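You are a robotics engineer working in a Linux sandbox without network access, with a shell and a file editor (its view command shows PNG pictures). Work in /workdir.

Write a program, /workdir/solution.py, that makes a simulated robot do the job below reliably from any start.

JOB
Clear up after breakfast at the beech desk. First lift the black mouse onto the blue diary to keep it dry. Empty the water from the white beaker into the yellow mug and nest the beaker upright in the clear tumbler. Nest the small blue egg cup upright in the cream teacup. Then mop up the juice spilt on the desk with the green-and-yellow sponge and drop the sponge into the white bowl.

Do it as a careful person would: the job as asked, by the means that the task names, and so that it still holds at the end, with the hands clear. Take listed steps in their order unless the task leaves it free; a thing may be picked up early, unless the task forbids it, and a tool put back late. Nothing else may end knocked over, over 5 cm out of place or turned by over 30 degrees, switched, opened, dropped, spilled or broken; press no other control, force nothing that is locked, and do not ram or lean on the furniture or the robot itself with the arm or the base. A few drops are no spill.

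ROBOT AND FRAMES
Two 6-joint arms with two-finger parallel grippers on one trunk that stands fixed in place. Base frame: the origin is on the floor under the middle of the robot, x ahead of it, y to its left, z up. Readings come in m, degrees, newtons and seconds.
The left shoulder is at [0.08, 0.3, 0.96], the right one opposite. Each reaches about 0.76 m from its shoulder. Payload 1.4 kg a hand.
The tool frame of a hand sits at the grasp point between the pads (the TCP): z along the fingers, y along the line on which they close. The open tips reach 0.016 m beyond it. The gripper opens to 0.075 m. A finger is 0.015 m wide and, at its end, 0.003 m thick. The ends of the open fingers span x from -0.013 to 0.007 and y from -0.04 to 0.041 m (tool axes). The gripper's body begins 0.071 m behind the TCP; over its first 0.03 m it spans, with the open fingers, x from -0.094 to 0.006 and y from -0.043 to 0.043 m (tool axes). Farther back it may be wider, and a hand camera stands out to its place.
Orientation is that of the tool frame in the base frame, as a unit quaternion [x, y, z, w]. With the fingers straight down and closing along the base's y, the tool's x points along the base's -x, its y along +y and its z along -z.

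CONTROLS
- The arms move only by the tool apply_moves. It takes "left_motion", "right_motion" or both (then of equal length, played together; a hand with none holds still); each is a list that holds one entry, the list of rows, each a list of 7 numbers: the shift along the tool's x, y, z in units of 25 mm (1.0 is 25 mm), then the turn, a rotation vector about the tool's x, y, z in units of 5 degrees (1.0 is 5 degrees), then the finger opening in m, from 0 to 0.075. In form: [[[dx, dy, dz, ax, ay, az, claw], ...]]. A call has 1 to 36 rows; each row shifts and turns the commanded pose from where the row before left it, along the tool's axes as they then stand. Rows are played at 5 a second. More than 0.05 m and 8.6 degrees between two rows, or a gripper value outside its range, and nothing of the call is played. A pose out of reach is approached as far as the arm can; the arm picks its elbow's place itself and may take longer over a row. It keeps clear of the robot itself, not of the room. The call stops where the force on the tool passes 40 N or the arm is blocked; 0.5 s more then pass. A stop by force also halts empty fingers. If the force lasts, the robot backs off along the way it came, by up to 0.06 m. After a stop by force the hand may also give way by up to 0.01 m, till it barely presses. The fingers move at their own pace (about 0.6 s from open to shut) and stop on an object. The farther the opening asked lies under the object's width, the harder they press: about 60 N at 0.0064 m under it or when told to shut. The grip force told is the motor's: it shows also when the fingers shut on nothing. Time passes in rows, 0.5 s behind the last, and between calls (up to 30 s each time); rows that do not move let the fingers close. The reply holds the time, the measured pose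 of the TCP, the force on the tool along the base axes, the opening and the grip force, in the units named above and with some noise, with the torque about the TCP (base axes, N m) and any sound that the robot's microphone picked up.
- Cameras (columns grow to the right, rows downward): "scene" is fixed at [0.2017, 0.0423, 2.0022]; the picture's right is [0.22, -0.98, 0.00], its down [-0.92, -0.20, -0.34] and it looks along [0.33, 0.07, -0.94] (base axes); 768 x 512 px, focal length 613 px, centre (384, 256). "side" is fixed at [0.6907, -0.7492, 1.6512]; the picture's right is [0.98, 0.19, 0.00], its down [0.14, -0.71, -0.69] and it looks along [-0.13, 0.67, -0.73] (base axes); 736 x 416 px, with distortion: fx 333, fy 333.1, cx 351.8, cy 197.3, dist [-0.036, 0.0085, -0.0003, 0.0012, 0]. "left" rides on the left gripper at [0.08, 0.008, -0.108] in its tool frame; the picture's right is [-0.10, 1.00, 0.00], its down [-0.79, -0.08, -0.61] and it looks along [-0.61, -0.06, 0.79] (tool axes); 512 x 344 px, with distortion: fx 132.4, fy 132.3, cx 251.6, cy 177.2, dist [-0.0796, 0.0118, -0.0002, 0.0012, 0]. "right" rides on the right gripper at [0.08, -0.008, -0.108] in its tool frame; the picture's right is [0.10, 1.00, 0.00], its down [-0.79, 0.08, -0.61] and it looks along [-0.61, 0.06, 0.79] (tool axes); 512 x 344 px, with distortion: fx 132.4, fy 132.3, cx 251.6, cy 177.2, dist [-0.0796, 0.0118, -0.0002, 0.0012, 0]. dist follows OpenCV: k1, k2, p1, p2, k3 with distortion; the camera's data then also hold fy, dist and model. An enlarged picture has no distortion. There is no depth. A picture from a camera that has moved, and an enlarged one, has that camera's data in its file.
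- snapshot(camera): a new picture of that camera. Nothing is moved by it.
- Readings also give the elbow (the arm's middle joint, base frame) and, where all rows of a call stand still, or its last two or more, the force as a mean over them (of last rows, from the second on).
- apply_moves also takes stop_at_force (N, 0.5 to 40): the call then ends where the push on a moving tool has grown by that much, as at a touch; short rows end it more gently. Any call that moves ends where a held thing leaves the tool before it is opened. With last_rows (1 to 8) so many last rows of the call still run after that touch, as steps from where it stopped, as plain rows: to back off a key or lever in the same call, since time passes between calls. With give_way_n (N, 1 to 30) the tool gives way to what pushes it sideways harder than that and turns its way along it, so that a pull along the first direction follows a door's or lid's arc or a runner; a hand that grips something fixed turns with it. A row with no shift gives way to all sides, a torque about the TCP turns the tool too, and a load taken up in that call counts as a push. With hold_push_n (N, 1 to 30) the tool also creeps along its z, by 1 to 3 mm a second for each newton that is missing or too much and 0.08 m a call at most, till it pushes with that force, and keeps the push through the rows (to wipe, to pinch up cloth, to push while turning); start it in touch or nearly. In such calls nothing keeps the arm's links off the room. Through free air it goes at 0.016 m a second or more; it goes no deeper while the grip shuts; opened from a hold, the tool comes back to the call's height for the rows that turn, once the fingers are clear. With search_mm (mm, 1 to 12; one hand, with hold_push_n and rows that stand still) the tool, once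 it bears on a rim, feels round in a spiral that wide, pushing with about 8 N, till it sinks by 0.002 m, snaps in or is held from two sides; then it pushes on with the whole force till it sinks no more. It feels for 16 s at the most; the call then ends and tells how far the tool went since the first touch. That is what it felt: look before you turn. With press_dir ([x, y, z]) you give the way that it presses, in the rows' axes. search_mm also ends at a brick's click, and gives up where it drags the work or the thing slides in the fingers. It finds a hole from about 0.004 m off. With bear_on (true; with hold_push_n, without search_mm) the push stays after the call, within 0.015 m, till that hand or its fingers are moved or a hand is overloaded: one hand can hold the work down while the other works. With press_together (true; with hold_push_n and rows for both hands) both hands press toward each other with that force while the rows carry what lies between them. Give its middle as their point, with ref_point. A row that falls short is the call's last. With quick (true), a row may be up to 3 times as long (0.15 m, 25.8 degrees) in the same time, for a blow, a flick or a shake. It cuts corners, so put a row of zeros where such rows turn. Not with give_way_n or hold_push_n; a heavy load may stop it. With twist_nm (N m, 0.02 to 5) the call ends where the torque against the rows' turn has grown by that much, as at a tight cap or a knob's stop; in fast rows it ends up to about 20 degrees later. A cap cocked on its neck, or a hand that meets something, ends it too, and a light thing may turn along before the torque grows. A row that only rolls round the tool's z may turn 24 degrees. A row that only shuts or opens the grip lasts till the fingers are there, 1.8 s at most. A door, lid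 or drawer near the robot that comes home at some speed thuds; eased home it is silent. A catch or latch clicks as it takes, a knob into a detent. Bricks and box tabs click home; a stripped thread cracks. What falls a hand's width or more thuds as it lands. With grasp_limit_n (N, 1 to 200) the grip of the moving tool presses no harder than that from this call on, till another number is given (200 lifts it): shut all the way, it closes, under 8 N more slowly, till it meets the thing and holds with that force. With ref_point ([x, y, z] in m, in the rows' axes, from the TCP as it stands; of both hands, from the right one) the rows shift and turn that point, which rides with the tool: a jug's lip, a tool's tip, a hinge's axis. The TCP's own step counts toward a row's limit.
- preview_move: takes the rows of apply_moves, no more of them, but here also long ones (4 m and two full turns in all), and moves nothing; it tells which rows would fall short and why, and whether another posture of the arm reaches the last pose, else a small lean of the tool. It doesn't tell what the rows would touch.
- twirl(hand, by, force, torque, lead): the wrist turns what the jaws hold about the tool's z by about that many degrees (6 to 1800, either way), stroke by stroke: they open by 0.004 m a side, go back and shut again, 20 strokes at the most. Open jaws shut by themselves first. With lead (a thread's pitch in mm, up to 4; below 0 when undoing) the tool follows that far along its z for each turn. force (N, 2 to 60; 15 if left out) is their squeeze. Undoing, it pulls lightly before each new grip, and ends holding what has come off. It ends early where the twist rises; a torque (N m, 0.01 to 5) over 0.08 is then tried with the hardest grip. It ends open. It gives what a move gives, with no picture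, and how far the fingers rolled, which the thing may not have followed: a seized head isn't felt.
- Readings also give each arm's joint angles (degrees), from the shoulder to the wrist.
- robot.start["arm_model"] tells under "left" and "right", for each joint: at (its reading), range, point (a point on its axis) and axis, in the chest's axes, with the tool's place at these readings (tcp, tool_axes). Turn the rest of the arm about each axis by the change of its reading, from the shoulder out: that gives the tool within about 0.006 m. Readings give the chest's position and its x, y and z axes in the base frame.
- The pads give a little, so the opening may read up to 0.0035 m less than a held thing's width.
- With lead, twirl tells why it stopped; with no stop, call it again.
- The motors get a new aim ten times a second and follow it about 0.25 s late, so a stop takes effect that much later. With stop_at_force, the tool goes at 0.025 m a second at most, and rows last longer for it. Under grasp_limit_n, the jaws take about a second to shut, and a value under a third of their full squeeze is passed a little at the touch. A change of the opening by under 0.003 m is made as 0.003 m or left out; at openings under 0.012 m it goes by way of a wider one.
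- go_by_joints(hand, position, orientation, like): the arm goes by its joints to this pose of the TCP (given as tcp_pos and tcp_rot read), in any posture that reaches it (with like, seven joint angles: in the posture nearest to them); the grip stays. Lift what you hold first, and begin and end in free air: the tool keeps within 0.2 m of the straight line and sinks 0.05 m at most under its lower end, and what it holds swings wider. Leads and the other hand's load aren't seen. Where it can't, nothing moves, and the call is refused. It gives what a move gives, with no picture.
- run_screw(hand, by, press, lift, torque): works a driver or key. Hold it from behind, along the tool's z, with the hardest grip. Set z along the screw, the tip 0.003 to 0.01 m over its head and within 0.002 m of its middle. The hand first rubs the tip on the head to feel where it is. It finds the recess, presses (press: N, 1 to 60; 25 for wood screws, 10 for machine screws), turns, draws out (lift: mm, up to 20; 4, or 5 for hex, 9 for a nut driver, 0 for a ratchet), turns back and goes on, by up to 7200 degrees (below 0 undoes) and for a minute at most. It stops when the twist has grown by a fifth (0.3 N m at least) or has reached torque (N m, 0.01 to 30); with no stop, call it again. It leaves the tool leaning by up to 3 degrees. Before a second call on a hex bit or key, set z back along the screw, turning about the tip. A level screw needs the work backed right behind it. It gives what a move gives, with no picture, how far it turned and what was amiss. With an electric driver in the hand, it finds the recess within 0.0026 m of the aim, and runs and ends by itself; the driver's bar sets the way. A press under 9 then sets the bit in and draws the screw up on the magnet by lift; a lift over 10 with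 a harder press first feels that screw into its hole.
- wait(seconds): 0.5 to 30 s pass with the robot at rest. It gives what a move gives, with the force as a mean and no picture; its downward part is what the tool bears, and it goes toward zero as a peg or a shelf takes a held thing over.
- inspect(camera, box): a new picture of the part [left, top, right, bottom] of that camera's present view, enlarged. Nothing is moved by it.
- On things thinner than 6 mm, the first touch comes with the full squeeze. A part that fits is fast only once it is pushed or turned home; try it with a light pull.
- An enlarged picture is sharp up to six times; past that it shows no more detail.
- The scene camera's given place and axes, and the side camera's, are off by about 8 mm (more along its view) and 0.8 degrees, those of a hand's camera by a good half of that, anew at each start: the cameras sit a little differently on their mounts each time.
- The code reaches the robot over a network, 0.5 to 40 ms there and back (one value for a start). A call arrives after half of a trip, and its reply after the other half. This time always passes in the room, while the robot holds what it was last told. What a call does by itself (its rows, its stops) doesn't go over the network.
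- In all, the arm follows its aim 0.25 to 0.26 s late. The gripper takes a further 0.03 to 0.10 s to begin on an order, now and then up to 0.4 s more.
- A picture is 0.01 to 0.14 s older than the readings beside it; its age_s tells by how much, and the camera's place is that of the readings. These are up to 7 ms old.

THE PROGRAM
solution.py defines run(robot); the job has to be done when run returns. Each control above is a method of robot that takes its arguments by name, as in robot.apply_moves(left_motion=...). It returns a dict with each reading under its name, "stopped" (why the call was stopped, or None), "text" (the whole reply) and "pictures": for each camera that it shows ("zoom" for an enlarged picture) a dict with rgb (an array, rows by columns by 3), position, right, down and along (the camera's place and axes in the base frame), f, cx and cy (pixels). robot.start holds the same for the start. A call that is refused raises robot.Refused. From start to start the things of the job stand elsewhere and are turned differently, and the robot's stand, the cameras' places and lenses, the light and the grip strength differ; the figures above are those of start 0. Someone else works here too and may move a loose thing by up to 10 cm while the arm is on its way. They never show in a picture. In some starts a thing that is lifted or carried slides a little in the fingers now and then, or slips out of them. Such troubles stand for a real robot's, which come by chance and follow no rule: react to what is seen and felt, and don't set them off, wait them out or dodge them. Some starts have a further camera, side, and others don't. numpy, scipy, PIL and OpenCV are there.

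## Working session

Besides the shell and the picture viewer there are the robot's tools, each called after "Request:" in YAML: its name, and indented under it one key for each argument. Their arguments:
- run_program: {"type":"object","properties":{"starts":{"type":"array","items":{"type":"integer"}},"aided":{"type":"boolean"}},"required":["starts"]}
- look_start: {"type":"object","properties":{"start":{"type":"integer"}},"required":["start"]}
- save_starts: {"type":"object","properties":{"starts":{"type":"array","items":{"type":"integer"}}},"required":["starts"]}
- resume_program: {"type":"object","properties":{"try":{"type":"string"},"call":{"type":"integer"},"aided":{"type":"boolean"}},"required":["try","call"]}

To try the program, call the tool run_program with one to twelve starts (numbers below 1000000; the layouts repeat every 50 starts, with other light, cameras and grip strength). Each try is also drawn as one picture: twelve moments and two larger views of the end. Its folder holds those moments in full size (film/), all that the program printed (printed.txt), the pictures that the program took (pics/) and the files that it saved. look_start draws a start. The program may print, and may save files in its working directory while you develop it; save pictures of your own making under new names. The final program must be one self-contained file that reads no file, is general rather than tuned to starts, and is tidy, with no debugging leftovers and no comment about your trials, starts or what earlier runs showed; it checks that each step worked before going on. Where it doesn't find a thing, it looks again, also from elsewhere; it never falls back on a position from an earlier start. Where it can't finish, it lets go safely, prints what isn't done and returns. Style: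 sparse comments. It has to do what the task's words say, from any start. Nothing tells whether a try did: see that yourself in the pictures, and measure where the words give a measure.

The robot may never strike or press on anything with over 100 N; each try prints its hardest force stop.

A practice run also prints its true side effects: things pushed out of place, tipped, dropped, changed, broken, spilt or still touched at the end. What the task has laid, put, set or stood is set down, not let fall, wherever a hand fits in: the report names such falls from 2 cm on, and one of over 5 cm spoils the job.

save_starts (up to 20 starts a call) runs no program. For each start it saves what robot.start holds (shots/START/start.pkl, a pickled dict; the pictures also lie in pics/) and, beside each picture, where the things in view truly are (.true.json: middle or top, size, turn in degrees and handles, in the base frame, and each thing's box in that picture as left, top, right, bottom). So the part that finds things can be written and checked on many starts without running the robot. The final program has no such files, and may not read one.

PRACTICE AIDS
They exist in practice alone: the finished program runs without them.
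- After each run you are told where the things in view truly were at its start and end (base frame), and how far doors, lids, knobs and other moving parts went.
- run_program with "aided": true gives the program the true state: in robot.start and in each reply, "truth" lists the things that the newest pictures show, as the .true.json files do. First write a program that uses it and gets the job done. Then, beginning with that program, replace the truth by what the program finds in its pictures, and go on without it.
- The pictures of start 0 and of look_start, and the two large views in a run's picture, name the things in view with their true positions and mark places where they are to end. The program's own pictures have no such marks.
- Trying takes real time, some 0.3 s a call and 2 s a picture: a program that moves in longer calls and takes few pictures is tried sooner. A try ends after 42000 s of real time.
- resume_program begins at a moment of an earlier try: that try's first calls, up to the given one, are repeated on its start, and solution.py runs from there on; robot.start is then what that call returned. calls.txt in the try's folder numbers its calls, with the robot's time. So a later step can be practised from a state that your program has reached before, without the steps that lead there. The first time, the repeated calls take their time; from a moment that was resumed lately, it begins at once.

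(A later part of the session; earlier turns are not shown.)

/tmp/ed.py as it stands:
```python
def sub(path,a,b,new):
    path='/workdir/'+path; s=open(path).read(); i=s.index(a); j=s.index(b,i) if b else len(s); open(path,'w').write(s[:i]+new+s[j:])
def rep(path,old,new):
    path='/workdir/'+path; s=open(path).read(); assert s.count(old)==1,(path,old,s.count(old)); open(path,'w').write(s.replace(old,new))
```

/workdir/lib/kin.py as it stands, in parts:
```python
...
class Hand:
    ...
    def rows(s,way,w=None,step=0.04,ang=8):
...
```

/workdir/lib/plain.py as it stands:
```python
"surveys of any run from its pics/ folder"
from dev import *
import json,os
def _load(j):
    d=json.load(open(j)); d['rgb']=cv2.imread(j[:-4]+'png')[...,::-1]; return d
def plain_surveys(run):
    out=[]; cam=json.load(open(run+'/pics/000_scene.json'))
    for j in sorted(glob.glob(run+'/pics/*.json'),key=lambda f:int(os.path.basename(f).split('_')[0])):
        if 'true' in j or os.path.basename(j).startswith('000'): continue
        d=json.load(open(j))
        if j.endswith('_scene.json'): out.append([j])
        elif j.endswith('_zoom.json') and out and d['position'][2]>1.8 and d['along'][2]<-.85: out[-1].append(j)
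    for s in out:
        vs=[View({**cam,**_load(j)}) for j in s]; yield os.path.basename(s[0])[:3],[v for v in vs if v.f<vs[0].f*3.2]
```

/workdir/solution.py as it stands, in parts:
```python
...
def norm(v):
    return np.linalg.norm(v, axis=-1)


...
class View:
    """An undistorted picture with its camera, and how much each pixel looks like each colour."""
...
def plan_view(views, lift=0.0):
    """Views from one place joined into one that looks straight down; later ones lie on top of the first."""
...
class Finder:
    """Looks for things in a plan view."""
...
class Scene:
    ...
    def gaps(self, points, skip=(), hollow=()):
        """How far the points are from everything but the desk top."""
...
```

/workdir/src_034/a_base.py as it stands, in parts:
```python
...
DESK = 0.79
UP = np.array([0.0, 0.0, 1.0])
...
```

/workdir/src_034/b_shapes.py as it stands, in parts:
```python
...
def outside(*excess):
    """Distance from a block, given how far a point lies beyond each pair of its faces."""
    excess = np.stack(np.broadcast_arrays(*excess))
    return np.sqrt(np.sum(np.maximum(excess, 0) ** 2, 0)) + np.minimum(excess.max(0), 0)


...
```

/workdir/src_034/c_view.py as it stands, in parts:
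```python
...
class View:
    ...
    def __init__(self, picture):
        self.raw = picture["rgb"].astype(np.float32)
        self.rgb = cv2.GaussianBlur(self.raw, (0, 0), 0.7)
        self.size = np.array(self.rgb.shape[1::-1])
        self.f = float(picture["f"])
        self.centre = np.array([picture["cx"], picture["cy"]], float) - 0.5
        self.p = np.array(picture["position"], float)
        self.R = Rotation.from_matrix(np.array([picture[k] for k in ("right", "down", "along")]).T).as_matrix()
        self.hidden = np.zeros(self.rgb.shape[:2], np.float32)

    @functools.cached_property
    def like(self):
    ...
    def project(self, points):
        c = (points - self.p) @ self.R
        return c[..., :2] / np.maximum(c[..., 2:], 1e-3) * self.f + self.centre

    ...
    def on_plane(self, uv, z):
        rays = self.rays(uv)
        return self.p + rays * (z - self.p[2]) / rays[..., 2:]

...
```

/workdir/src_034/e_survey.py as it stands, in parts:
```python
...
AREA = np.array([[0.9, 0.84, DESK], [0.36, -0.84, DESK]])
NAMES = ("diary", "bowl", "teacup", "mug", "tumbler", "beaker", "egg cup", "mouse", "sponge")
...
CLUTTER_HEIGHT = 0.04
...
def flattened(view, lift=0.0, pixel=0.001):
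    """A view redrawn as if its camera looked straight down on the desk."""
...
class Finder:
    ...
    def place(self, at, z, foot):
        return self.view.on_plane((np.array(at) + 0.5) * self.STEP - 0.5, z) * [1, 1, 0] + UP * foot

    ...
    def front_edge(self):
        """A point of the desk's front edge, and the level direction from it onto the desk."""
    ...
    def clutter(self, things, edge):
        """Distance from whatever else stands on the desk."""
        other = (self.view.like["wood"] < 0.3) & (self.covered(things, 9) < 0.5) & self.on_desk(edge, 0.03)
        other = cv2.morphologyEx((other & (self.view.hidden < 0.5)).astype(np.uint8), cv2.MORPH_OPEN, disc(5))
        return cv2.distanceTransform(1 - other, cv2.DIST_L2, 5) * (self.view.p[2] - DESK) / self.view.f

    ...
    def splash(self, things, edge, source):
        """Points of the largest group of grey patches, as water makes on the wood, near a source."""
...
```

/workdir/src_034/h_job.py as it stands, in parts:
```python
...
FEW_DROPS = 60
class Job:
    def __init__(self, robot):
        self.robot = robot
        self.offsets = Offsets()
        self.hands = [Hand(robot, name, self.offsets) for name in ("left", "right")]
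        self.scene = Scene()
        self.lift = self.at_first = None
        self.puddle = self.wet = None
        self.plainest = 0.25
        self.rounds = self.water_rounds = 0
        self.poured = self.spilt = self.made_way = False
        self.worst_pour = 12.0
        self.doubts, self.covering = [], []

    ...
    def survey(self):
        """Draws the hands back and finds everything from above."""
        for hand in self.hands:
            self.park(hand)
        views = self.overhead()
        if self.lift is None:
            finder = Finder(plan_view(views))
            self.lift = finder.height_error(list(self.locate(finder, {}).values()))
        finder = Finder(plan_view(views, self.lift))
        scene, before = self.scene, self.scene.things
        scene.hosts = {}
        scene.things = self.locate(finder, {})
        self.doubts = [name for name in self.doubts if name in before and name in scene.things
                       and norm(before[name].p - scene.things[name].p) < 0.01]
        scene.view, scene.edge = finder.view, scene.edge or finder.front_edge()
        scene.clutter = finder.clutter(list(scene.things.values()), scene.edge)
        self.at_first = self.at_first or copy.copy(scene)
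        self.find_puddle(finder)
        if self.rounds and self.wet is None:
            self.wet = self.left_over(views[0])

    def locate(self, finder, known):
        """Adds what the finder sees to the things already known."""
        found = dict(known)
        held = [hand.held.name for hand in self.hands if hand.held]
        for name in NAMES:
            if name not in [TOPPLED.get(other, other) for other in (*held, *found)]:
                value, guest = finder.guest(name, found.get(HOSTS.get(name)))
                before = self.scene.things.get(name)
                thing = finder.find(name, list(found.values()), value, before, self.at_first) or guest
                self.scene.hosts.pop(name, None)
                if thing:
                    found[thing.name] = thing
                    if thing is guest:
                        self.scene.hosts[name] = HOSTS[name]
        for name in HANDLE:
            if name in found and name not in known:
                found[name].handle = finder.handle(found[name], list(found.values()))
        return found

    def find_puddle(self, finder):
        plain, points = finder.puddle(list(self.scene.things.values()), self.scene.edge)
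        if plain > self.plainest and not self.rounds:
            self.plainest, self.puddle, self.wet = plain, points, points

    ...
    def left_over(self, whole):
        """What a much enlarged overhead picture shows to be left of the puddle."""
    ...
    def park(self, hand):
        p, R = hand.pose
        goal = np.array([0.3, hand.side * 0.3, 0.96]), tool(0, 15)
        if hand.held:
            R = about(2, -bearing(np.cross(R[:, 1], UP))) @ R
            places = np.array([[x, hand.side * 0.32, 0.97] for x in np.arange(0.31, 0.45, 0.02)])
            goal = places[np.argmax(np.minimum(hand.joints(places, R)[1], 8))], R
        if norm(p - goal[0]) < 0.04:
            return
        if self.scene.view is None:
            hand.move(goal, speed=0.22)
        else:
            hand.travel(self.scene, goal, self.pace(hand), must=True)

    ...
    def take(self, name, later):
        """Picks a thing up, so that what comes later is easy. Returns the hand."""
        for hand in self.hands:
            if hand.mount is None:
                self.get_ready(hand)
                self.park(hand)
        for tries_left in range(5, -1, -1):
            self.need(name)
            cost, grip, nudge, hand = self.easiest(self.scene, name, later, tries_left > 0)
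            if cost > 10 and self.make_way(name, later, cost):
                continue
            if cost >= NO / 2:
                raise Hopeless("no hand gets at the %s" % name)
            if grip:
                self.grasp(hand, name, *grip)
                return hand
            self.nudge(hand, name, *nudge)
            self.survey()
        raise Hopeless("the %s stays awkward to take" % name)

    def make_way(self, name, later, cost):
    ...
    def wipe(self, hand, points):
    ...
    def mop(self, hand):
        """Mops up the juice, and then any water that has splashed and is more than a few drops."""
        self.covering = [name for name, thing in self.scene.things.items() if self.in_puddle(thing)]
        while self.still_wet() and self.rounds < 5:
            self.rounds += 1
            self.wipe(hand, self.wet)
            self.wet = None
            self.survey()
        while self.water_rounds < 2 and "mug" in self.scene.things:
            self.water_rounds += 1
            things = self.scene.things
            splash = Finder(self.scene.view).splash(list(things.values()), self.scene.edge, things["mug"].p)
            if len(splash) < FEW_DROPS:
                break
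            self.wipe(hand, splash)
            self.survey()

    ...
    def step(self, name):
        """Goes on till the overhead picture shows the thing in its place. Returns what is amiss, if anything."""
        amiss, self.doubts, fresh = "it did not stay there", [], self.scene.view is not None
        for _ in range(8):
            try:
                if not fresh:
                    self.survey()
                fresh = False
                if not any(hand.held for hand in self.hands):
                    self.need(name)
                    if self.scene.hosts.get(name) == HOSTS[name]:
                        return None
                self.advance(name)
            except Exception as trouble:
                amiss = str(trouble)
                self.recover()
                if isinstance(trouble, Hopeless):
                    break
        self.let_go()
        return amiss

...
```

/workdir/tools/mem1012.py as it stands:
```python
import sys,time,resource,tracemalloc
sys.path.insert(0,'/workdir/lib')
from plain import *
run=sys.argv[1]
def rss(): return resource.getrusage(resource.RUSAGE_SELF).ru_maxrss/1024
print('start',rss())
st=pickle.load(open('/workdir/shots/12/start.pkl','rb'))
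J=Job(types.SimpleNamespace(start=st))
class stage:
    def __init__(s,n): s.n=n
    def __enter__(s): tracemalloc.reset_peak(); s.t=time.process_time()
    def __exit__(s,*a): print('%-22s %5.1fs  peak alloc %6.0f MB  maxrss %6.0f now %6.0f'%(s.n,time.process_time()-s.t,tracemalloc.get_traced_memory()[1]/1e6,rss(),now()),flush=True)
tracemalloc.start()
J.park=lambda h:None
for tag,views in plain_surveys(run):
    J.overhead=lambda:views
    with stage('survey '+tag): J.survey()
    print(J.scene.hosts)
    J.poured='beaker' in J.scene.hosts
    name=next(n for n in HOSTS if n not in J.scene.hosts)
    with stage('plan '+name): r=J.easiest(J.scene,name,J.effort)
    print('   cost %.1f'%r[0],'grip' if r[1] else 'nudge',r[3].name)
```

```bash
cd /workdir; cat src/e_survey.py
```

```text
# ---------------------------------------------------------------- the desk from above

AREA = np.array([[0.9, 0.84, DESK], [0.36, -0.84, DESK]])
NAMES = ("diary", "bowl", "teacup", "mug", "tumbler", "beaker", "egg cup", "mouse", "sponge")
CUPS = NAMES[1:7]
CLUTTER_HEIGHT = 0.04
FAR = 0.85


def flattened(view, lift=0.0, pixel=0.001):
    """A view redrawn as if its camera looked straight down on the desk."""
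    place = view.p + UP * lift
    f = (place[2] - DESK) / pixel
    size = tuple(np.round((AREA[0] - AREA[1])[1::-1] / pixel).astype(int))
    centre = (AREA[0] - place)[1::-1] / pixel
    rays = view.R.T @ np.array([[0, -1, centre[1]], [-1, 0, centre[0]], [0, 0, -f]])
    warp = np.array([[view.f, 0, view.centre[0]], [0, view.f, view.centre[1]], [0, 0, 1]]) @ rays
    shown = cv2.blur(np.pad(1 - view.hidden[3:-3, 3:-3], 3), (5, 5))
    rgb, shown = (cv2.warpPerspective(image, warp, size, flags=cv2.INTER_LINEAR | cv2.WARP_INVERSE_MAP)
                  for image in (view.raw, shown))
    ahead = rays[2, 0] * np.arange(size[0]) + rays[2, 1] * np.arange(size[1])[:, None] + rays[2, 2] > 0
    picture = dict(rgb=rgb, f=f, cx=centre[0] + 0.5, cy=centre[1] + 0.5, position=place,
                   right=[0, -1, 0], down=[-1, 0, 0], along=[0, 0, -1])
    return picture, (shown * ahead).astype(np.float32)


def plan_view(views, lift=0.0):
    """Views from one place joined into one that looks straight down; later ones lie on top of the first."""
    joined, shown = flattened(views[0], lift)
    for view in views[1:]:
        picture, weight = flattened(view, lift)
        if weight.sum() > 100:
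            rgb, weight = picture["rgb"], weight[..., None]
            gain = (joined["rgb"] * weight).sum((0, 1)) / (rgb * weight).sum((0, 1))
            joined["rgb"] += (np.minimum(rgb * gain, 255) - joined["rgb"]) * weight
    view = View(joined)
    view.hidden[shown < 0.5] = 1
    return view


def peaks(score, count, apart):
    score, found = score.copy(), []
    for _ in range(count):
        _, value, _, at = cv2.minMaxLoc(score)
        found.append((value, at))
        cv2.circle(score, at, apart, -1, -1)
    return found


def round_patch(rim, weights):
    """Points of the desk within the circle that goes round a rim, and how much of the rim keeps to a circle."""
    rows = np.c_[2 * rim[:, :2], np.ones(len(rim)), norm(rim[:, :2]) ** 2] * weights[:, None]
    middle = np.r_[np.linalg.lstsq(rows[:, :3], rows[:, 3], rcond=None)[0][:2], DESK]
    radii = norm(rim - middle)
    usual, large = np.percentile(radii[weights > 0.5], (50, 90))
    points = middle + np.array(grid(*[np.arange(-0.06, 0.061, 0.003)] * 2, [0])).T
    return points[norm(points - middle) < large + 0.003], np.mean(weights * ramp(np.abs(radii - usual), 0.007, 0.004))


class Finder:
    """Looks for things in a plan view."""

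    STEP = 2

    def __init__(self, view):
        self.view = view
        small = self.shrink(view.rgb)
        dx, dy = (cv2.Sobel(small, -1, *order) / 4 / (0.5 * norm(small)[..., None] + 40) for order in ((1, 0), (0, 1)))
        strength = (dx * dx + dy * dy).sum(-1) + 0.07 ** 2
        self.edges = (dx * dx - dy * dy).sum(-1) / strength, 2 * (dx * dy).sum(-1) / strength
        self.like = {name: self.shrink(like * (1 - view.hidden)) for name, like in view.like.items()}

    def shrink(self, image):
        return cv2.resize(image, None, fx=1 / self.STEP, fy=1 / self.STEP, interpolation=cv2.INTER_AREA)

    def grid(self, z, extent):
        pixel = self.STEP * (self.view.p[2] - z) / self.view.f
        n = int(extent / pixel) + 1
        down, right = np.mgrid[-n:n + 1, -n:n + 1].astype(np.float32) * pixel
        return -down, -right

    def mean(self, image, kernel):
        return cv2.filter2D(image, -1, kernel.astype(np.float32) / kernel.sum(), borderType=cv2.BORDER_CONSTANT)

    def place(self, at, z, foot):
        return self.view.on_plane((np.array(at) + 0.5) * self.STEP - 0.5, z) * [1, 1, 0] + UP * foot

    def cups(self, name, foot):
        cup = Thing(name, UP * foot)
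        x, y = self.grid(cup.top[2], cup.radius + 0.02)
        r = np.hypot(x, y) + 1e-6
        ring = np.exp(-0.5 * ((r - cup.radius + 0.001) / 0.0015) ** 2)
        kernels = (y * y - x * x) / r ** 2, 2 * x * y / r ** 2
        score = sum(cv2.filter2D(e, -1, (ring * k / ring.sum()).astype(np.float32))
                    for e, k in zip(self.edges, kernels))
        if name != "tumbler":
            score *= ramp(self.mean(self.like["white"], r < cup.radius - 0.003), 0.0, 0.4)
        if name in ("mug", "egg cup"):
            coloured = ramp(self.mean(self.like[HUE[name]], r < cup.radius + 0.015), -0.01, 0.05)
            # Seen from right above, a cup shows none of its colour.
            score *= np.maximum(coloured, 0.7 * ramp(score, 0.72, 0.84))
        return [(value, Thing(name, self.place(at, cup.top[2], foot)))
                for value, at in peaks(score, 5, 12) if value > 0.12]

    def blocks(self, name, foot):
        half = PIECES[name][0].max(0)
        z = foot + half[2] * (1 if name in ("diary", "sponge") else 0.5)
        x, y = self.grid(z, norm(half[:2]) + 0.01)
        scores, yaws = [], np.arange(0, 180, 7.5 if name == "diary" else 15)
        for yaw in yaws:
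            c, s, _ = level(yaw)
            a, b = np.abs(c * x + s * y), np.abs(c * y - s * x)
            inner, outer = ((np.hypot if name == "mouse" else np.maximum)(a / (half[0] + m), b / (half[1] + m)) < 1
                            for m in (0, 0.009))
            kernel = inner / inner.sum() - (outer & ~inner) / (outer & ~inner).sum()
            scores.append(cv2.filter2D(self.like[HUE[name]], -1, kernel.astype(np.float32)))
        best = np.argmax(scores, 0)
        return [(value, Thing(name, self.place(at, z, foot), about(2, yaws[best[at[::-1]]] + flip)))
                for value, at in peaks(np.max(scores, 0), 8 if name in TOPPLED else 3, 25) if value > 0.2
                for flip in ((0, 180) if name in TOPPLED else (0,))]

    def tries(self, name, foot=DESK):
        return (self.cups if name in CUPS else self.blocks)(name, foot)

    def confirm(self, rough, others):
        """Fits a thing to the picture, from other starts too if need be: how well it lies there, and the thing."""
        loose, best = {rough.name: [0.01, 0.01, 0, 0, 0, 0 if rough.name in CUPS else 0.2]}, (0.0, rough)
        for skew, wide in ((0, ()), (0, (22, 15)), (-12, (15,)), (12, (15,))):
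            thing = rough.moved(R=about(2, skew) @ rough.R)
            fit(self.view, [thing, *others], loose, reaches=(*wide, 9, 6, 4, 3), only=thing.name)
            share, size = agreement(self.view, [thing, *others], thing.name).get(thing.name, (0, 0))
            best = max(best, (share * min(1, size / 20), thing), key=lambda pair: pair[0])
            if best[0] > 0.9 or rough.name in CUPS:
                break
        return best

    def likeliest(self, tries, others, before, least):
        best = least, None
        for value, rough in tries:
            if all(gap(other, rough.p + UP * 0.01) > 0.012 for other in others):
                share, thing = self.confirm(rough, others)
                stayed = before is not None and norm(before.p - thing.p) < 0.01
                score = share + 0.3 * value + 0.15 * stayed - 0.3 * ramp(thing.p[0], 0.75, 0.82)
                best = max(best, (score, thing), key=lambda pair: pair[0])
        return best

    def find(self, name, others, to_beat, before, at_first=None):
        """The likeliest place of a thing on the desk, apart from the others.

        A cup may have fallen over, but not where the scene held other things at first.
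        """
        score, thing = self.likeliest([pair for pair in self.tries(name) if pair[0] > to_beat], others, before, 0.62)
        if at_first and score < 1.1 and name in TOPPLED.values():
            tries = [pair for pair in self.tries("toppled " + name) if pair[0] > 0.35 and at_first.is_open(pair[1].p)]
            thing = self.likeliest(tries, others, None, max(score + 0.03, 1.0 if to_beat else 0.85))[1] or thing
        return thing

    def guest(self, name, host):
        """How plainly the thing stands on or in its host, and the thing there."""
        for value, thing in self.tries(name, host.p[2] + FLOOR[host.name]) if host else ():
            x, y, _ = np.abs((thing.p - host.p) @ host.R)
            if host.name == "diary":
                inside = x < 0.08 and y < 0.035
            else:
                inside = np.hypot(x, y) < host.radius - 0.6 * thing.radius
            if inside and value > 0.3:
                return value, thing
        return 0.0, None

    def handle(self, cup, things):
        angles = np.arange(0, 360, 4.0)
        points = cup.p + level(angles)[:, None] * (cup.radius + np.linspace(0.008, 0.022, 5))[:, None]
        bodies = self.covered([thing.moved(handle=False) for thing in things], 2)
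        like = self.view.like[HUE[cup.name]] * (1 - bodies) + 0.25 * bodies
        score = sum(sample(like, self.view.project(points + UP * cup.height * part)).mean(1)
                    for part in (0.4, 0.6, 0.8))
        beside = np.maximum(np.roll(score, 6), np.roll(score, -6))
        return float(angles[np.argmax(score + np.roll(score, 1) + np.roll(score, -1) - 2 * beside)])

    def covered(self, things, margin):
        mask = np.zeros_like(self.view.hidden)
        for thing in things:
            for piece in thing.pieces() + thing.handle_piece():
                paint(self.view, mask, piece)
        return cv2.dilate(mask, disc(margin))

    def height_error(self, things):
        """By how much the camera is higher than given, from the sizes of the things."""
        rows = []
        for name, (P, g, offset, plain) in measure(self.view, things, 4).items():
            if name in ("diary", "bowl", "teacup", "mug", "beaker"):
                lever = np.sum(g * (P - P.mean(0)) * [1, 1, 0], 1)
                shifts = np.c_[g[:, :2]] * np.sqrt(plain)[:, None]
                both = np.c_[lever, offset] * np.sqrt(plain)[:, None]
                rows.append(both - shifts @ np.linalg.lstsq(shifts, both, rcond=None)[0])
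        lever, offset = np.concatenate(rows + [[[100.0, 0.0]]]).T
        return -float(lever @ offset / (lever @ lever)) * (self.view.p[2] - DESK)

    def front_edge(self):
        """A point of the desk's front edge, and the level direction from it onto the desk."""
        heading, x = grid(np.arange(-10, 10, 0.25), np.arange(AREA[1, 0], 0.62, 0.001))
        middle, inward = np.c_[x, 0 * x, DESK + 0 * x], level(heading)
        points = middle[:, None] + np.cross(UP, inward)[:, None] * np.linspace(-0.55, 0.6, 24)[:, None]
        step = self.view.like["wood"] * np.log(self.view.rgb[..., 1] + 20)
        inside, beyond = (sample(step, self.view.project(points + inward[:, None] * d)) for d in (0.002, -0.002))
        k = np.argmax((inside - beyond).mean(1))
        return middle[k], inward[k]

    def ground(self):
        down, right = np.indices(self.view.hidden.shape)
        return self.view.on_plane(np.dstack([right, down]), DESK)

    def on_desk(self, edge, margin):
        return (self.ground - edge[0]) @ edge[1] > margin

    def desk_points(self, mask):
        return self.ground[::3, ::3][mask[::3, ::3] > 0]

    def clutter(self, things, edge):
        """Distance from whatever else stands on the desk."""
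        other = (self.view.like["wood"] < 0.3) & (self.covered(things, 9) < 0.5) & self.on_desk(edge, 0.03)
        other = cv2.morphologyEx((other & (self.view.hidden < 0.5)).astype(np.uint8), cv2.MORPH_OPEN, disc(5))
        return cv2.distanceTransform(1 - other, cv2.DIST_L2, 5) * (self.view.p[2] - DESK) / self.view.f

    def bare(self, things, edge):
        """Where the desk's own top is seen."""
        bare = (self.view.like["wood"] > 0.3) & (self.covered(things, 3) < 0.5) & self.on_desk(edge, 0.002)
        bare = cv2.morphologyEx((bare & (self.view.hidden < 0.5)).astype(np.uint8), cv2.MORPH_CLOSE, disc(2))
        return cv2.erode(bare, disc(3)).astype(np.float32)

    def puddle(self, things, edge):
        """The roundish patch that is more orange than the wood and has a sharp rim: how plain it is, and its points."""
        bare, tint = self.bare(things, edge), cv2.GaussianBlur(self.view.tint, (0, 0), 1.2)
        r = np.hypot(*self.grid(DESK, 0.06))
        score = 0
        for sign, zone in ((1, r < 0.036), (-1, (r > 0.044) & (r < 0.058))):
            share = self.mean(self.shrink(bare), zone)
            score = score + sign * self.mean(self.shrink(tint * bare), zone) / (share + 0.001) - (share < 0.3)
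        best = 0.0, None
        for value, at in peaks(score, 16, 20):
            middle = self.place(at, DESK, DESK)
            spokes = middle + level(np.arange(0, 360, 6.0))[:, None] * np.arange(0.022, 0.072, 0.001)[:, None]
            along, seen = (sample(image, self.view.project(spokes), 0) for image in (tint, bare))
            fall = (along[:, :-5] - along[:, 5:]) * (seen[:, :-5] * seen[:, 5:] > 0.9)
            sharp = ramp(fall.max(1) - np.maximum(np.median(fall, 1), 0), 0.03, 0.06)
            if np.mean(sharp > 0.5) > 0.3 and middle[0] < 0.76 and abs(middle[1]) < 0.7:
                points, share = round_patch(spokes[np.arange(len(spokes)), fall.argmax(1) + 5], sharp)
                best = max(best, (share * ramp(value, 0.0, 0.03), points), key=lambda pair: pair[0])
        return best

    def wet(self, things, edge):
        """Points of the desk by thin lines that are grey or cross the wood's grain, as a liquid's rim does."""
        bare, stroke = self.bare(things, edge), np.ones((1, 7), np.uint8)
        light = cv2.GaussianBlur(np.log(self.view.raw[..., 1] + 4), (3, 0), 0.5, sigmaY=1.1)
        cues = (cv2.morphologyEx(light, cv2.MORPH_CLOSE, stroke) - cv2.morphologyEx(light, cv2.MORPH_OPEN, stroke),
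                cv2.morphologyEx(cv2.GaussianBlur(self.view.tint, (0, 0), 0.7), cv2.MORPH_BLACKHAT, disc(5)))
        plain = sum(cue * bare / max(np.percentile(cue[bare > 0], 80), 0.009) for cue in cues)
        rims = cv2.dilate((cv2.GaussianBlur(plain, (0, 0), 1) > 4.7).astype(np.uint8), disc(4))
        return self.desk_points(rims)

    def splash(self, things, edge, source):
        """Points of the largest group of grey patches, as water makes on the wood, near a source."""
        grey = cv2.morphologyEx(cv2.GaussianBlur(self.view.tint, (0, 0), 1.0), cv2.MORPH_BLACKHAT, disc(20)) > 0.1
        grey &= (self.bare(things, edge) > 0) & self.on_desk(edge, 0.015) & (norm(self.ground - source) < 0.25)
        grey = cv2.morphologyEx(grey.astype(np.uint8), cv2.MORPH_OPEN, disc(3))
        _, groups = cv2.connectedComponents(cv2.dilate(grey, disc(20)))
        return self.desk_points(grey * (groups == np.bincount(groups[grey > 0], minlength=1).argmax()))


class Scene:
    """What stands where."""

    def __init__(self):
        self.things = {}
        self.hosts = {}
        self.view = self.edge = self.clutter = None

    def without(self, name):
        rest = copy.copy(self)
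        rest.things = {other: thing for other, thing in self.things.items() if other != name}
        return rest

    def adding(self, thing):
        more = copy.copy(self)
        more.things = {**self.things, thing.name: thing}
        return more

    def clutter_gap(self, points):
        flat = points.reshape(-1, 3) * [1, 1, 0] + UP * DESK
        right, down = np.clip(np.round(self.view.project(flat)), 0, self.view.size - 1).astype(int).T
        beside = self.clutter[down, right].reshape(points.shape[:-1]) - 0.001
        return outside(beside, points[..., 2] - DESK - CLUTTER_HEIGHT)

    def is_open(self, p):
        return (p - self.edge[0]) @ self.edge[1] > 0 and self.clutter_gap(p) > 0.02

    def gaps(self, points, skip=(), hollow=()):
        """How far the points are from everything but the desk top."""
        least = np.minimum(self.clutter_gap(points), FAR - points[..., 0])
        for name, thing in self.things.items():
            if name not in skip:
                near = norm(points - thing.p) < thing.radius + thing.height + 0.06
                if near.any():
                    least[near] = np.minimum(least[near], gap(thing, points[near], name in hollow))
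        return least

    def desk_gaps(self, points):
        return outside(points[..., 2] - DESK, (self.edge[0] - points) @ self.edge[1])
```

```bash
cd /workdir; cat > /tmp/edit35.py <<'EOF'
import sys; sys.path.insert(0,'/workdir/lib')
from ed import *
rep('src/c_view.py','''        self.rgb = cv2.GaussianBlur(self.raw, (0, 0), 0.7)
        self.size = np.array(self.rgb.shape[1::-1])
''','''        self.size = np.array(self.raw.shape[1::-1])
''')
rep('src/c_view.py','''        self.hidden = np.zeros(self.rgb.shape[:2], np.float32)

''','''        self.hidden = np.zeros(self.raw.shape[:2], np.float32)

    @functools.cached_property
    def rgb(self):
        return cv2.GaussianBlur(self.raw, (0, 0), 0.7)

''')
rep('src/e_survey.py','''DESK]])
NAMES''','''DESK]])
PIXEL = 0.001
NAMES''')
rep('src/e_survey.py','def flattened(view, lift=0.0, pixel=0.001):','def flattened(view, lift):')
rep('src/e_survey.py','''    f = (place[2] - DESK) / pixel
    size = tuple(np.round((AREA[0] - AREA[1])[1::-1] / pixel).astype(int))
    centre = (AREA[0] - place)[1::-1] / pixel
''','''    f = (place[2] - DESK) / PIXEL
    size = tuple(np.round((AREA[0] - AREA[1])[1::-1] / PIXEL).astype(int))
    centre = (AREA[0] - place)[1::-1] / PIXEL
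''')
rep('src/e_survey.py','''        down, right = np.indices(self.view.hidden.shape)
        return self.view.on_plane(np.dstack([right, down]), DESK)

    def on_desk(self, edge, margin):
        return (self.ground - edge[0]) @ edge[1] > margin
''','''        down, right = np.indices(self.view.hidden.shape, sparse=True)
        return np.dstack(np.broadcast_arrays(AREA[0, 0] - down * PIXEL, AREA[0, 1] - right * PIXEL, DESK))

    def on_desk(self, edge, margin):
        return self.ground @ edge[1] > edge[0] @ edge[1] + margin
''')
rep('src/e_survey.py','cv2.DIST_L2, 5) * (self.view.p[2] - DESK) / self.view.f','cv2.DIST_L2, 5) * PIXEL')
rep('src/e_survey.py','        self.view = self.edge = self.clutter = None','        self.edge = self.clutter = None')
sub('src/e_survey.py','        flat = points.reshape(-1, 3) * [1, 1, 0] + UP * DESK','    def is_open','''        cells = np.clip(np.round((AREA[0] - points)[..., :2] / PIXEL), 0, np.array(self.clutter.shape) - 1).astype(int)
        return outside(self.clutter[cells[..., 0], cells[..., 1]] - PIXEL, points[..., 2] - DESK - CLUTTER_HEIGHT)

''')
rep('src/h_job.py','''        self.doubts, self.covering = [], []''','''        self.doubts, self.covering, self.splash = [], [], []''')
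rep('src/h_job.py','''        scene.view, scene.edge = finder.view, scene.edge or finder.front_edge()
''','''        scene.edge = scene.edge or finder.front_edge()
''')
rep('src/h_job.py','''        self.find_puddle(finder)
        if self.rounds and self.wet is None:
''','''        self.find_puddle(finder)
        mug = scene.things.get("mug")
        self.splash = finder.splash(list(scene.things.values()), scene.edge, mug.p) if self.rounds and mug else []
        del finder
        if self.rounds and self.wet is None:
''')
rep('src/h_job.py','if self.scene.view is None:','if self.scene.clutter is None:')
rep('src/h_job.py','self.scene.view is not None','self.scene.clutter is not None')
sub('src/h_job.py','        while self.water_rounds < 2 and "mug"','            self.survey()\n\n    # -- the steps','''        while len(self.splash) >= FEW_DROPS and self.water_rounds < 2:
            self.water_rounds += 1
            self.wipe(hand, self.splash)
''')
EOF
python3 /tmp/edit35.py; diff -r src_034 src; export OMP_NUM_THREADS=1; timeout 550 python3 tools/mem1012.py runs/034_start1012
```

```text
diff -r src_034/c_view.py src/c_view.py
10,11c10
<         self.rgb = cv2.GaussianBlur(self.raw, (0, 0), 0.7)
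<         self.size = np.array(self.rgb.shape[1::-1])
---
>         self.size = np.array(self.raw.shape[1::-1])
16c15,19
<         self.hidden = np.zeros(self.rgb.shape[:2], np.float32)
---
>         self.hidden = np.zeros(self.raw.shape[:2], np.float32)
> 
>     @functools.cached_property
>     def rgb(self):
>         return cv2.GaussianBlur(self.raw, (0, 0), 0.7)
diff -r src_034/e_survey.py src/e_survey.py
5a6
> PIXEL = 0.001
12c13
< def flattened(view, lift=0.0, pixel=0.001):
---
> def flattened(view, lift):
15,17c16,18
<     f = (place[2] - DESK) / pixel
<     size = tuple(np.round((AREA[0] - AREA[1])[1::-1] / pixel).astype(int))
<     centre = (AREA[0] - place)[1::-1] / pixel
---
>     f = (place[2] - DESK) / PIXEL
>     size = tuple(np.round((AREA[0] - AREA[1])[1::-1] / PIXEL).astype(int))
>     centre = (AREA[0] - place)[1::-1] / PIXEL
213,214c214,215
<         down, right = np.indices(self.view.hidden.shape)
<         return self.view.on_plane(np.dstack([right, down]), DESK)
---
>         down, right = np.indices(self.view.hidden.shape, sparse=True)
>         return np.dstack(np.broadcast_arrays(AREA[0, 0] - down * PIXEL, AREA[0, 1] - right * PIXEL, DESK))
217c218
<         return (self.ground - edge[0]) @ edge[1] > margin
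---
>         return self.ground @ edge[1] > edge[0] @ edge[1] + margin
226c227
<         return cv2.distanceTransform(1 - other, cv2.DIST_L2, 5) * (self.view.p[2] - DESK) / self.view.f
---
>         return cv2.distanceTransform(1 - other, cv2.DIST_L2, 5) * PIXEL
279c280
<         self.view = self.edge = self.clutter = None
---
>         self.edge = self.clutter = None
292,295c293,294
<         flat = points.reshape(-1, 3) * [1, 1, 0] + UP * DESK
<         right, down = np.clip(np.round(self.view.project(flat)), 0, self.view.size - 1).astype(int).T
<         beside = self.clutter[down, right].reshape(points.shape[:-1]) - 0.001
<         return outside(beside, points[..., 2] - DESK - CLUTTER_HEIGHT)
---
>         cells = np.clip(np.round((AREA[0] - points)[..., :2] / PIXEL), 0, np.array(self.clutter.shape) - 1).astype(int)
>         return outside(self.clutter[cells[..., 0], cells[..., 1]] - PIXEL, points[..., 2] - DESK - CLUTTER_HEIGHT)
diff -r src_034/h_job.py src/h_job.py
22c22
<         self.doubts, self.covering = [], []
---
>         self.doubts, self.covering, self.splash = [], [], []
53c53
<         scene.view, scene.edge = finder.view, scene.edge or finder.front_edge()
---
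>         scene.edge = scene.edge or finder.front_edge()
56a57,59
>         mug = scene.things.get("mug")
>         self.splash = finder.splash(list(scene.things.values()), scene.edge, mug.p) if self.rounds and mug else []
>         del finder
211c214
<         if self.scene.view is None:
---
>         if self.scene.clutter is None:
444c447
<         while self.water_rounds < 2 and "mug" in self.scene.things:
---
>         while len(self.splash) >= FEW_DROPS and self.water_rounds < 2:
446,450c449
<             things = self.scene.things
<             splash = Finder(self.scene.view).splash(list(things.values()), self.scene.edge, things["mug"].p)
<             if len(splash) < FEW_DROPS:
<                 break
<             self.wipe(hand, splash)
---
>             self.wipe(hand, self.splash)
503c502
<         amiss, self.doubts, fresh = "it did not stay there", [], self.scene.view is not None
---
>         amiss, self.doubts, fresh = "it did not stay there", [], self.scene.clutter is not None
start 78.3515625
survey 003               8.3s  peak alloc    231 MB  maxrss    309 now    186
{}
plan mouse               0.1s  peak alloc     62 MB  maxrss    309 now    186
   cost 1.0 grip right
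survey 051               4.0s  peak alloc    191 MB  maxrss    309 now    171
{'mouse': 'diary'}
plan beaker              7.0s  peak alloc     78 MB  maxrss    309 now    171
   cost 5.9 grip left
survey 102               4.7s  peak alloc    195 MB  maxrss    309 now    216
{'beaker': 'tumbler', 'mouse': 'diary'}
plan egg cup             0.3s  peak alloc     63 MB  maxrss    309 now    216
   cost 0.6 grip right
survey 116               4.2s  peak alloc    195 MB  maxrss    309 now    172
{'beaker': 'tumbler', 'mouse': 'diary'}
plan egg cup             0.1s  peak alloc     63 MB  maxrss    309 now    172
   cost 0.6 grip right
survey 153               4.5s  peak alloc    195 MB  maxrss    309 now    220
{'beaker': 'tumbler', 'egg cup': 'teacup', 'mouse': 'diary'}
plan sponge              0.3s  peak alloc     67 MB  maxrss    309 now    220
   cost 2.6 grip left
```

```bash
cd /workdir; cat > /tmp/edit35b.py <<'EOF'
import sys; sys.path.insert(0,'/workdir/lib')
from ed import *
sub('src/h_job.py','        if self.lift is None:\n            finder = Finder(plan_view(views))','    def locate(self','''        if self.lift is None:
            self.lift = self.height_error(Finder(plan_view(views)))
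        self.take_stock(Finder(plan_view(views, self.lift)))
        if self.rounds and self.wet is None:
            self.wet = self.left_over(views[0])

    def height_error(self, finder):
        return finder.height_error(list(self.locate(finder, {}).values()))

    def take_stock(self, finder):
        scene, before = self.scene, self.scene.things
        scene.hosts = {}
        scene.things = self.locate(finder, {})
        self.doubts = [name for name in self.doubts if name in before and name in scene.things
                       and norm(before[name].p - scene.things[name].p) < 0.01]
        things, mug = list(scene.things.values()), scene.things.get("mug")
        scene.edge = scene.edge or finder.front_edge()
        scene.clutter = finder.clutter(things, scene.edge)
        self.at_first = self.at_first or copy.copy(scene)
        self.find_puddle(finder)
        self.splash = finder.splash(things, scene.edge, mug.p) if self.rounds and mug else []

''')
EOF
python3 /tmp/edit35b.py; sed -n 20,70p src/h_job.py; python3 build.py
cat > tools/same.py <<'EOF'
"replays a run's surveys and plans through two builds and compares"
import sys,json,glob,os,pickle,types,importlib.util,cv2,numpy as np
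def load(path):
    s=importlib.util.spec_from_file_location('m',path); m=importlib.util.module_from_spec(s); s.loader.exec_module(m); return m
A,B=load('/workdir/exp/solution_034.py'),load('/workdir/solution.py')
st=pickle.load(open('/workdir/shots/12/start.pkl','rb'))
def pics(run):
    out=[]; cam=json.load(open(run+'/pics/000_scene.json'))
    for j in sorted(glob.glob(run+'/pics/*.json'),key=lambda f:int(os.path.basename(f).split('_')[0])):
        if 'true' in j or os.path.basename(j).startswith('000'): continue
        d=json.load(open(j))
        if j.endswith('_scene.json'): out.append([j])
        elif j.endswith('_zoom.json') and out and d['position'][2]>1.8 and d['along'][2]<-.85: out[-1].append(j)
    for s in out:
        ps=[{**cam,**json.load(open(j)),'rgb':cv2.imread(j[:-4]+'png')[...,::-1]} for j in s]
        yield [p for p in ps if p['f']<ps[0]['f']*3.2],[p for p in ps if p['f']>=ps[0]['f']*3.2]
rng=np.random.default_rng(0); P=rng.uniform([.3,-.9,.79],[.95,.9,.9],(5000,3))
for run in sys.argv[1:]:
    Js=[m.Job(types.SimpleNamespace(start=st)) for m in (A,B)]; line=[]
    for ps,close in pics(run):
        for m,J in zip((A,B),Js):
            J.park=lambda h:None; J.overhead=lambda:[m.View(p) for p in ps]; J.zoom=lambda *a:close[0]
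            if close: J.rounds=1; J.wet=None
            J.survey()
        a,b=Js; assert a.scene.hosts==b.scene.hosts and a.scene.things.keys()==b.scene.things.keys()
        d=max(np.abs(t.p-b.scene.things[n].p).max() for n,t in a.scene.things.items())
        g=np.abs(a.scene.gaps(P)-b.scene.gaps(P)).max()
        w=np.abs(a.wet-b.wet).max(initial=0) if a.wet is not None else 0
        txt='%.0e/%.0e/%.0e'%(d,g,w)
        if a.rounds:
            T=a.scene.things; s=A.Finder(a.scene.view).splash(list(T.values()),a.scene.edge,T['mug'].p); txt+=' splash %d=%d'%(len(s),len(b.splash))
        line.append(txt)
    print(run[5:],*line,sep=' | ',flush=True)
EOF
export OMP_NUM_THREADS=1; (timeout 560 python3 tools/same.py runs/034_start10{02,07,12,17} > /tmp/s1.txt 2>&1 &  timeout 560 python3 tools/same.py runs/034_start10{22,27,42,47} > /tmp/s2.txt 2>&1; wait); cat /tmp/s1.txt /tmp/s2.txt
```

```text
        self.poured = self.spilt = self.made_way = False
        self.worst_pour = 12.0
        self.doubts, self.covering, self.splash = [], [], []

    # -- seeing

    def zoom(self, camera, box):
        return self.robot.inspect(camera=camera, box=[int(v) for v in box])["pictures"]["zoom"]

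    def overhead(self):
        """The overhead camera's whole view, and enlarged ones of the desk."""
        view, tiles = View(self.robot.snapshot(camera="scene")["pictures"]["scene"]), []
        x, y = grid(np.arange(0.46, 0.79, 0.02), np.arange(-0.6, 0.7, 0.02))
        seen = view.project(np.c_[x, y, 0 * x + DESK + 0.04])
        for corner in np.array(grid(range(3), range(3))).T * view.size * 0.325:
            if np.all((seen > corner + 8) & (seen < corner + view.size * 0.35 - 8), 1).any():
                tiles.append(View(self.zoom("scene", np.r_[corner, corner + view.size * 0.35])))
        return [view, *tiles]

    def survey(self):
        """Draws the hands back and finds everything from above."""
        for hand in self.hands:
            self.park(hand)
        views = self.overhead()
        if self.lift is None:
            self.lift = self.height_error(Finder(plan_view(views)))
        self.take_stock(Finder(plan_view(views, self.lift)))
        if self.rounds and self.wet is None:
            self.wet = self.left_over(views[0])

    def height_error(self, finder):
        return finder.height_error(list(self.locate(finder, {}).values()))

    def take_stock(self, finder):
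        scene, before = self.scene, self.scene.things
        scene.hosts = {}
        scene.things = self.locate(finder, {})
        self.doubts = [name for name in self.doubts if name in before and name in scene.things
                       and norm(before[name].p - scene.things[name].p) < 0.01]
        things, mug = list(scene.things.values()), scene.things.get("mug")
        scene.edge = scene.edge or finder.front_edge()
        scene.clutter = finder.clutter(things, scene.edge)
        self.at_first = self.at_first or copy.copy(scene)
        self.find_puddle(finder)
        self.splash = finder.splash(things, scene.edge, mug.p) if self.rounds and mug else []

    def locate(self, finder, known):
        """Adds what the finder sees to the things already known."""
        found = dict(known)
        held = [hand.held.name for hand in self.hands if hand.held]
        for name in NAMES:
034_start1002 | 0e+00/5e-08/0e+00 | 0e+00/5e-08/0e+00 | 0e+00/5e-08/0e+00 | 0e+00/6e-08/0e+00 | 0e+00/6e-08/0e+00 | 0e+00/6e-08/0e+00 | 0e+00/6e-08/0e+00 | 0e+00/6e-08/0e+00 | 0e+00/6e-08/0e+00 | 0e+00/6e-08/0e+00 splash 0=0 | 0e+00/6e-08/0e+00 splash 0=0
034_start1007 | 0e+00/1e-03/0e+00 | 0e+00/5e-08/0e+00 | 0e+00/5e-08/0e+00 | 0e+00/5e-08/0e+00 | 0e+00/5e-08/0e+00 | 0e+00/5e-08/0e+00 splash 46=46 | 0e+00/5e-08/0e+00 splash 41=41
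034_start1012 | 0e+00/5e-08/0e+00 | 0e+00/5e-08/0e+00 | 0e+00/5e-08/0e+00 | 0e+00/5e-08/0e+00 | 0e+00/5e-08/0e+00
034_start1017 | 0e+00/5e-08/0e+00 | 0e+00/5e-08/0e+00 | 0e+00/5e-08/0e+00 | 0e+00/5e-08/0e+00 | 0e+00/5e-08/0e+00 | 0e+00/5e-08/0e+00 | 0e+00/5e-08/0e+00 splash 97=97 | 0e+00/5e-08/0e+00 splash 97=97 | 0e+00/5e-08/0e+00 splash 98=98 | 0e+00/5e-08/0e+00 splash 98=98
034_start1022 | 0e+00/6e-08/0e+00 | 0e+00/7e-08/0e+00 | 0e+00/6e-08/0e+00 | 0e+00/6e-08/0e+00 | 0e+00/7e-08/0e+00 | 0e+00/7e-08/0e+00 splash 11=11 | 0e+00/7e-08/0e+00 splash 26=26
034_start1027 | 0e+00/5e-08/0e+00 | 0e+00/6e-08/0e+00 | 0e+00/6e-08/0e+00 | 0e+00/6e-08/0e+00 | 0e+00/5e-08/0e+00 splash 0=0 | 0e+00/6e-08/0e+00 splash 0=0
034_start1042 | 0e+00/5e-08/0e+00 | 0e+00/5e-08/0e+00 | 0e+00/5e-08/0e+00 | 0e+00/5e-08/0e+00 | 0e+00/5e-08/0e+00 | 0e+00/5e-08/0e+00 | 0e+00/5e-08/0e+00 splash 31=31 | 0e+00/5e-08/0e+00 splash 15=15
034_start1047 | 0e+00/5e-08/0e+00 | 0e+00/5e-08/0e+00 | 0e+00/5e-08/0e+00 | 0e+00/5e-08/0e+00 | 0e+00/5e-08/0e+00 | 0e+00/5e-08/0e+00 | 0e+00/5e-08/0e+00 splash 0=0 | 0e+00/5e-08/0e+00 splash 0=0
```

```bash
cd /workdir; cat > tools/splashview.py <<'EOF'
import sys
sys.path.insert(0,'/workdir/lib')
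from plain import *
st=pickle.load(open('/workdir/shots/12/start.pkl','rb')); rows=[]
for run in sys.argv[1:]:
    S=list(plain_surveys(run)); J=Job(types.SimpleNamespace(start=st)); J.park=lambda h:None; row=[]
    for k in (0,-2,-1):
        tag,views=S[k]; J.overhead=lambda:views; J.survey()
        v=plan_view(views,J.lift); T=J.scene.things; sp=Finder(v).splash(list(T.values()),J.scene.edge,T['mug'].p)
        img=np.clip(v.raw*1.25,0,255).astype(np.uint8)[...,::-1].copy(); u=v.project(T['mug'].p).astype(int)
        if k==-2:
            for q in v.project(sp).astype(int): img[q[1],q[0]]=(255,0,255)
        img=cv2.copyMakeBorder(img,300,300,300,300,0)[u[1]+300-190:u[1]+300+110,u[0]+300-250:u[0]+300+250]
        cv2.putText(img,'%s %s n=%d'%(run[-4:],tag,len(sp)),(4,14),0,.5,(0,255,255),1); row.append(img)
    rows.append(np.hstack(row))
cv2.imwrite('/workdir/view/a.png',np.vstack(rows))
EOF
export OMP_NUM_THREADS=1; python3 tools/splashview.py runs/034_start10{17,07,42}; cat runs/034_start1017/printed.txt
```

```text
All done.
```

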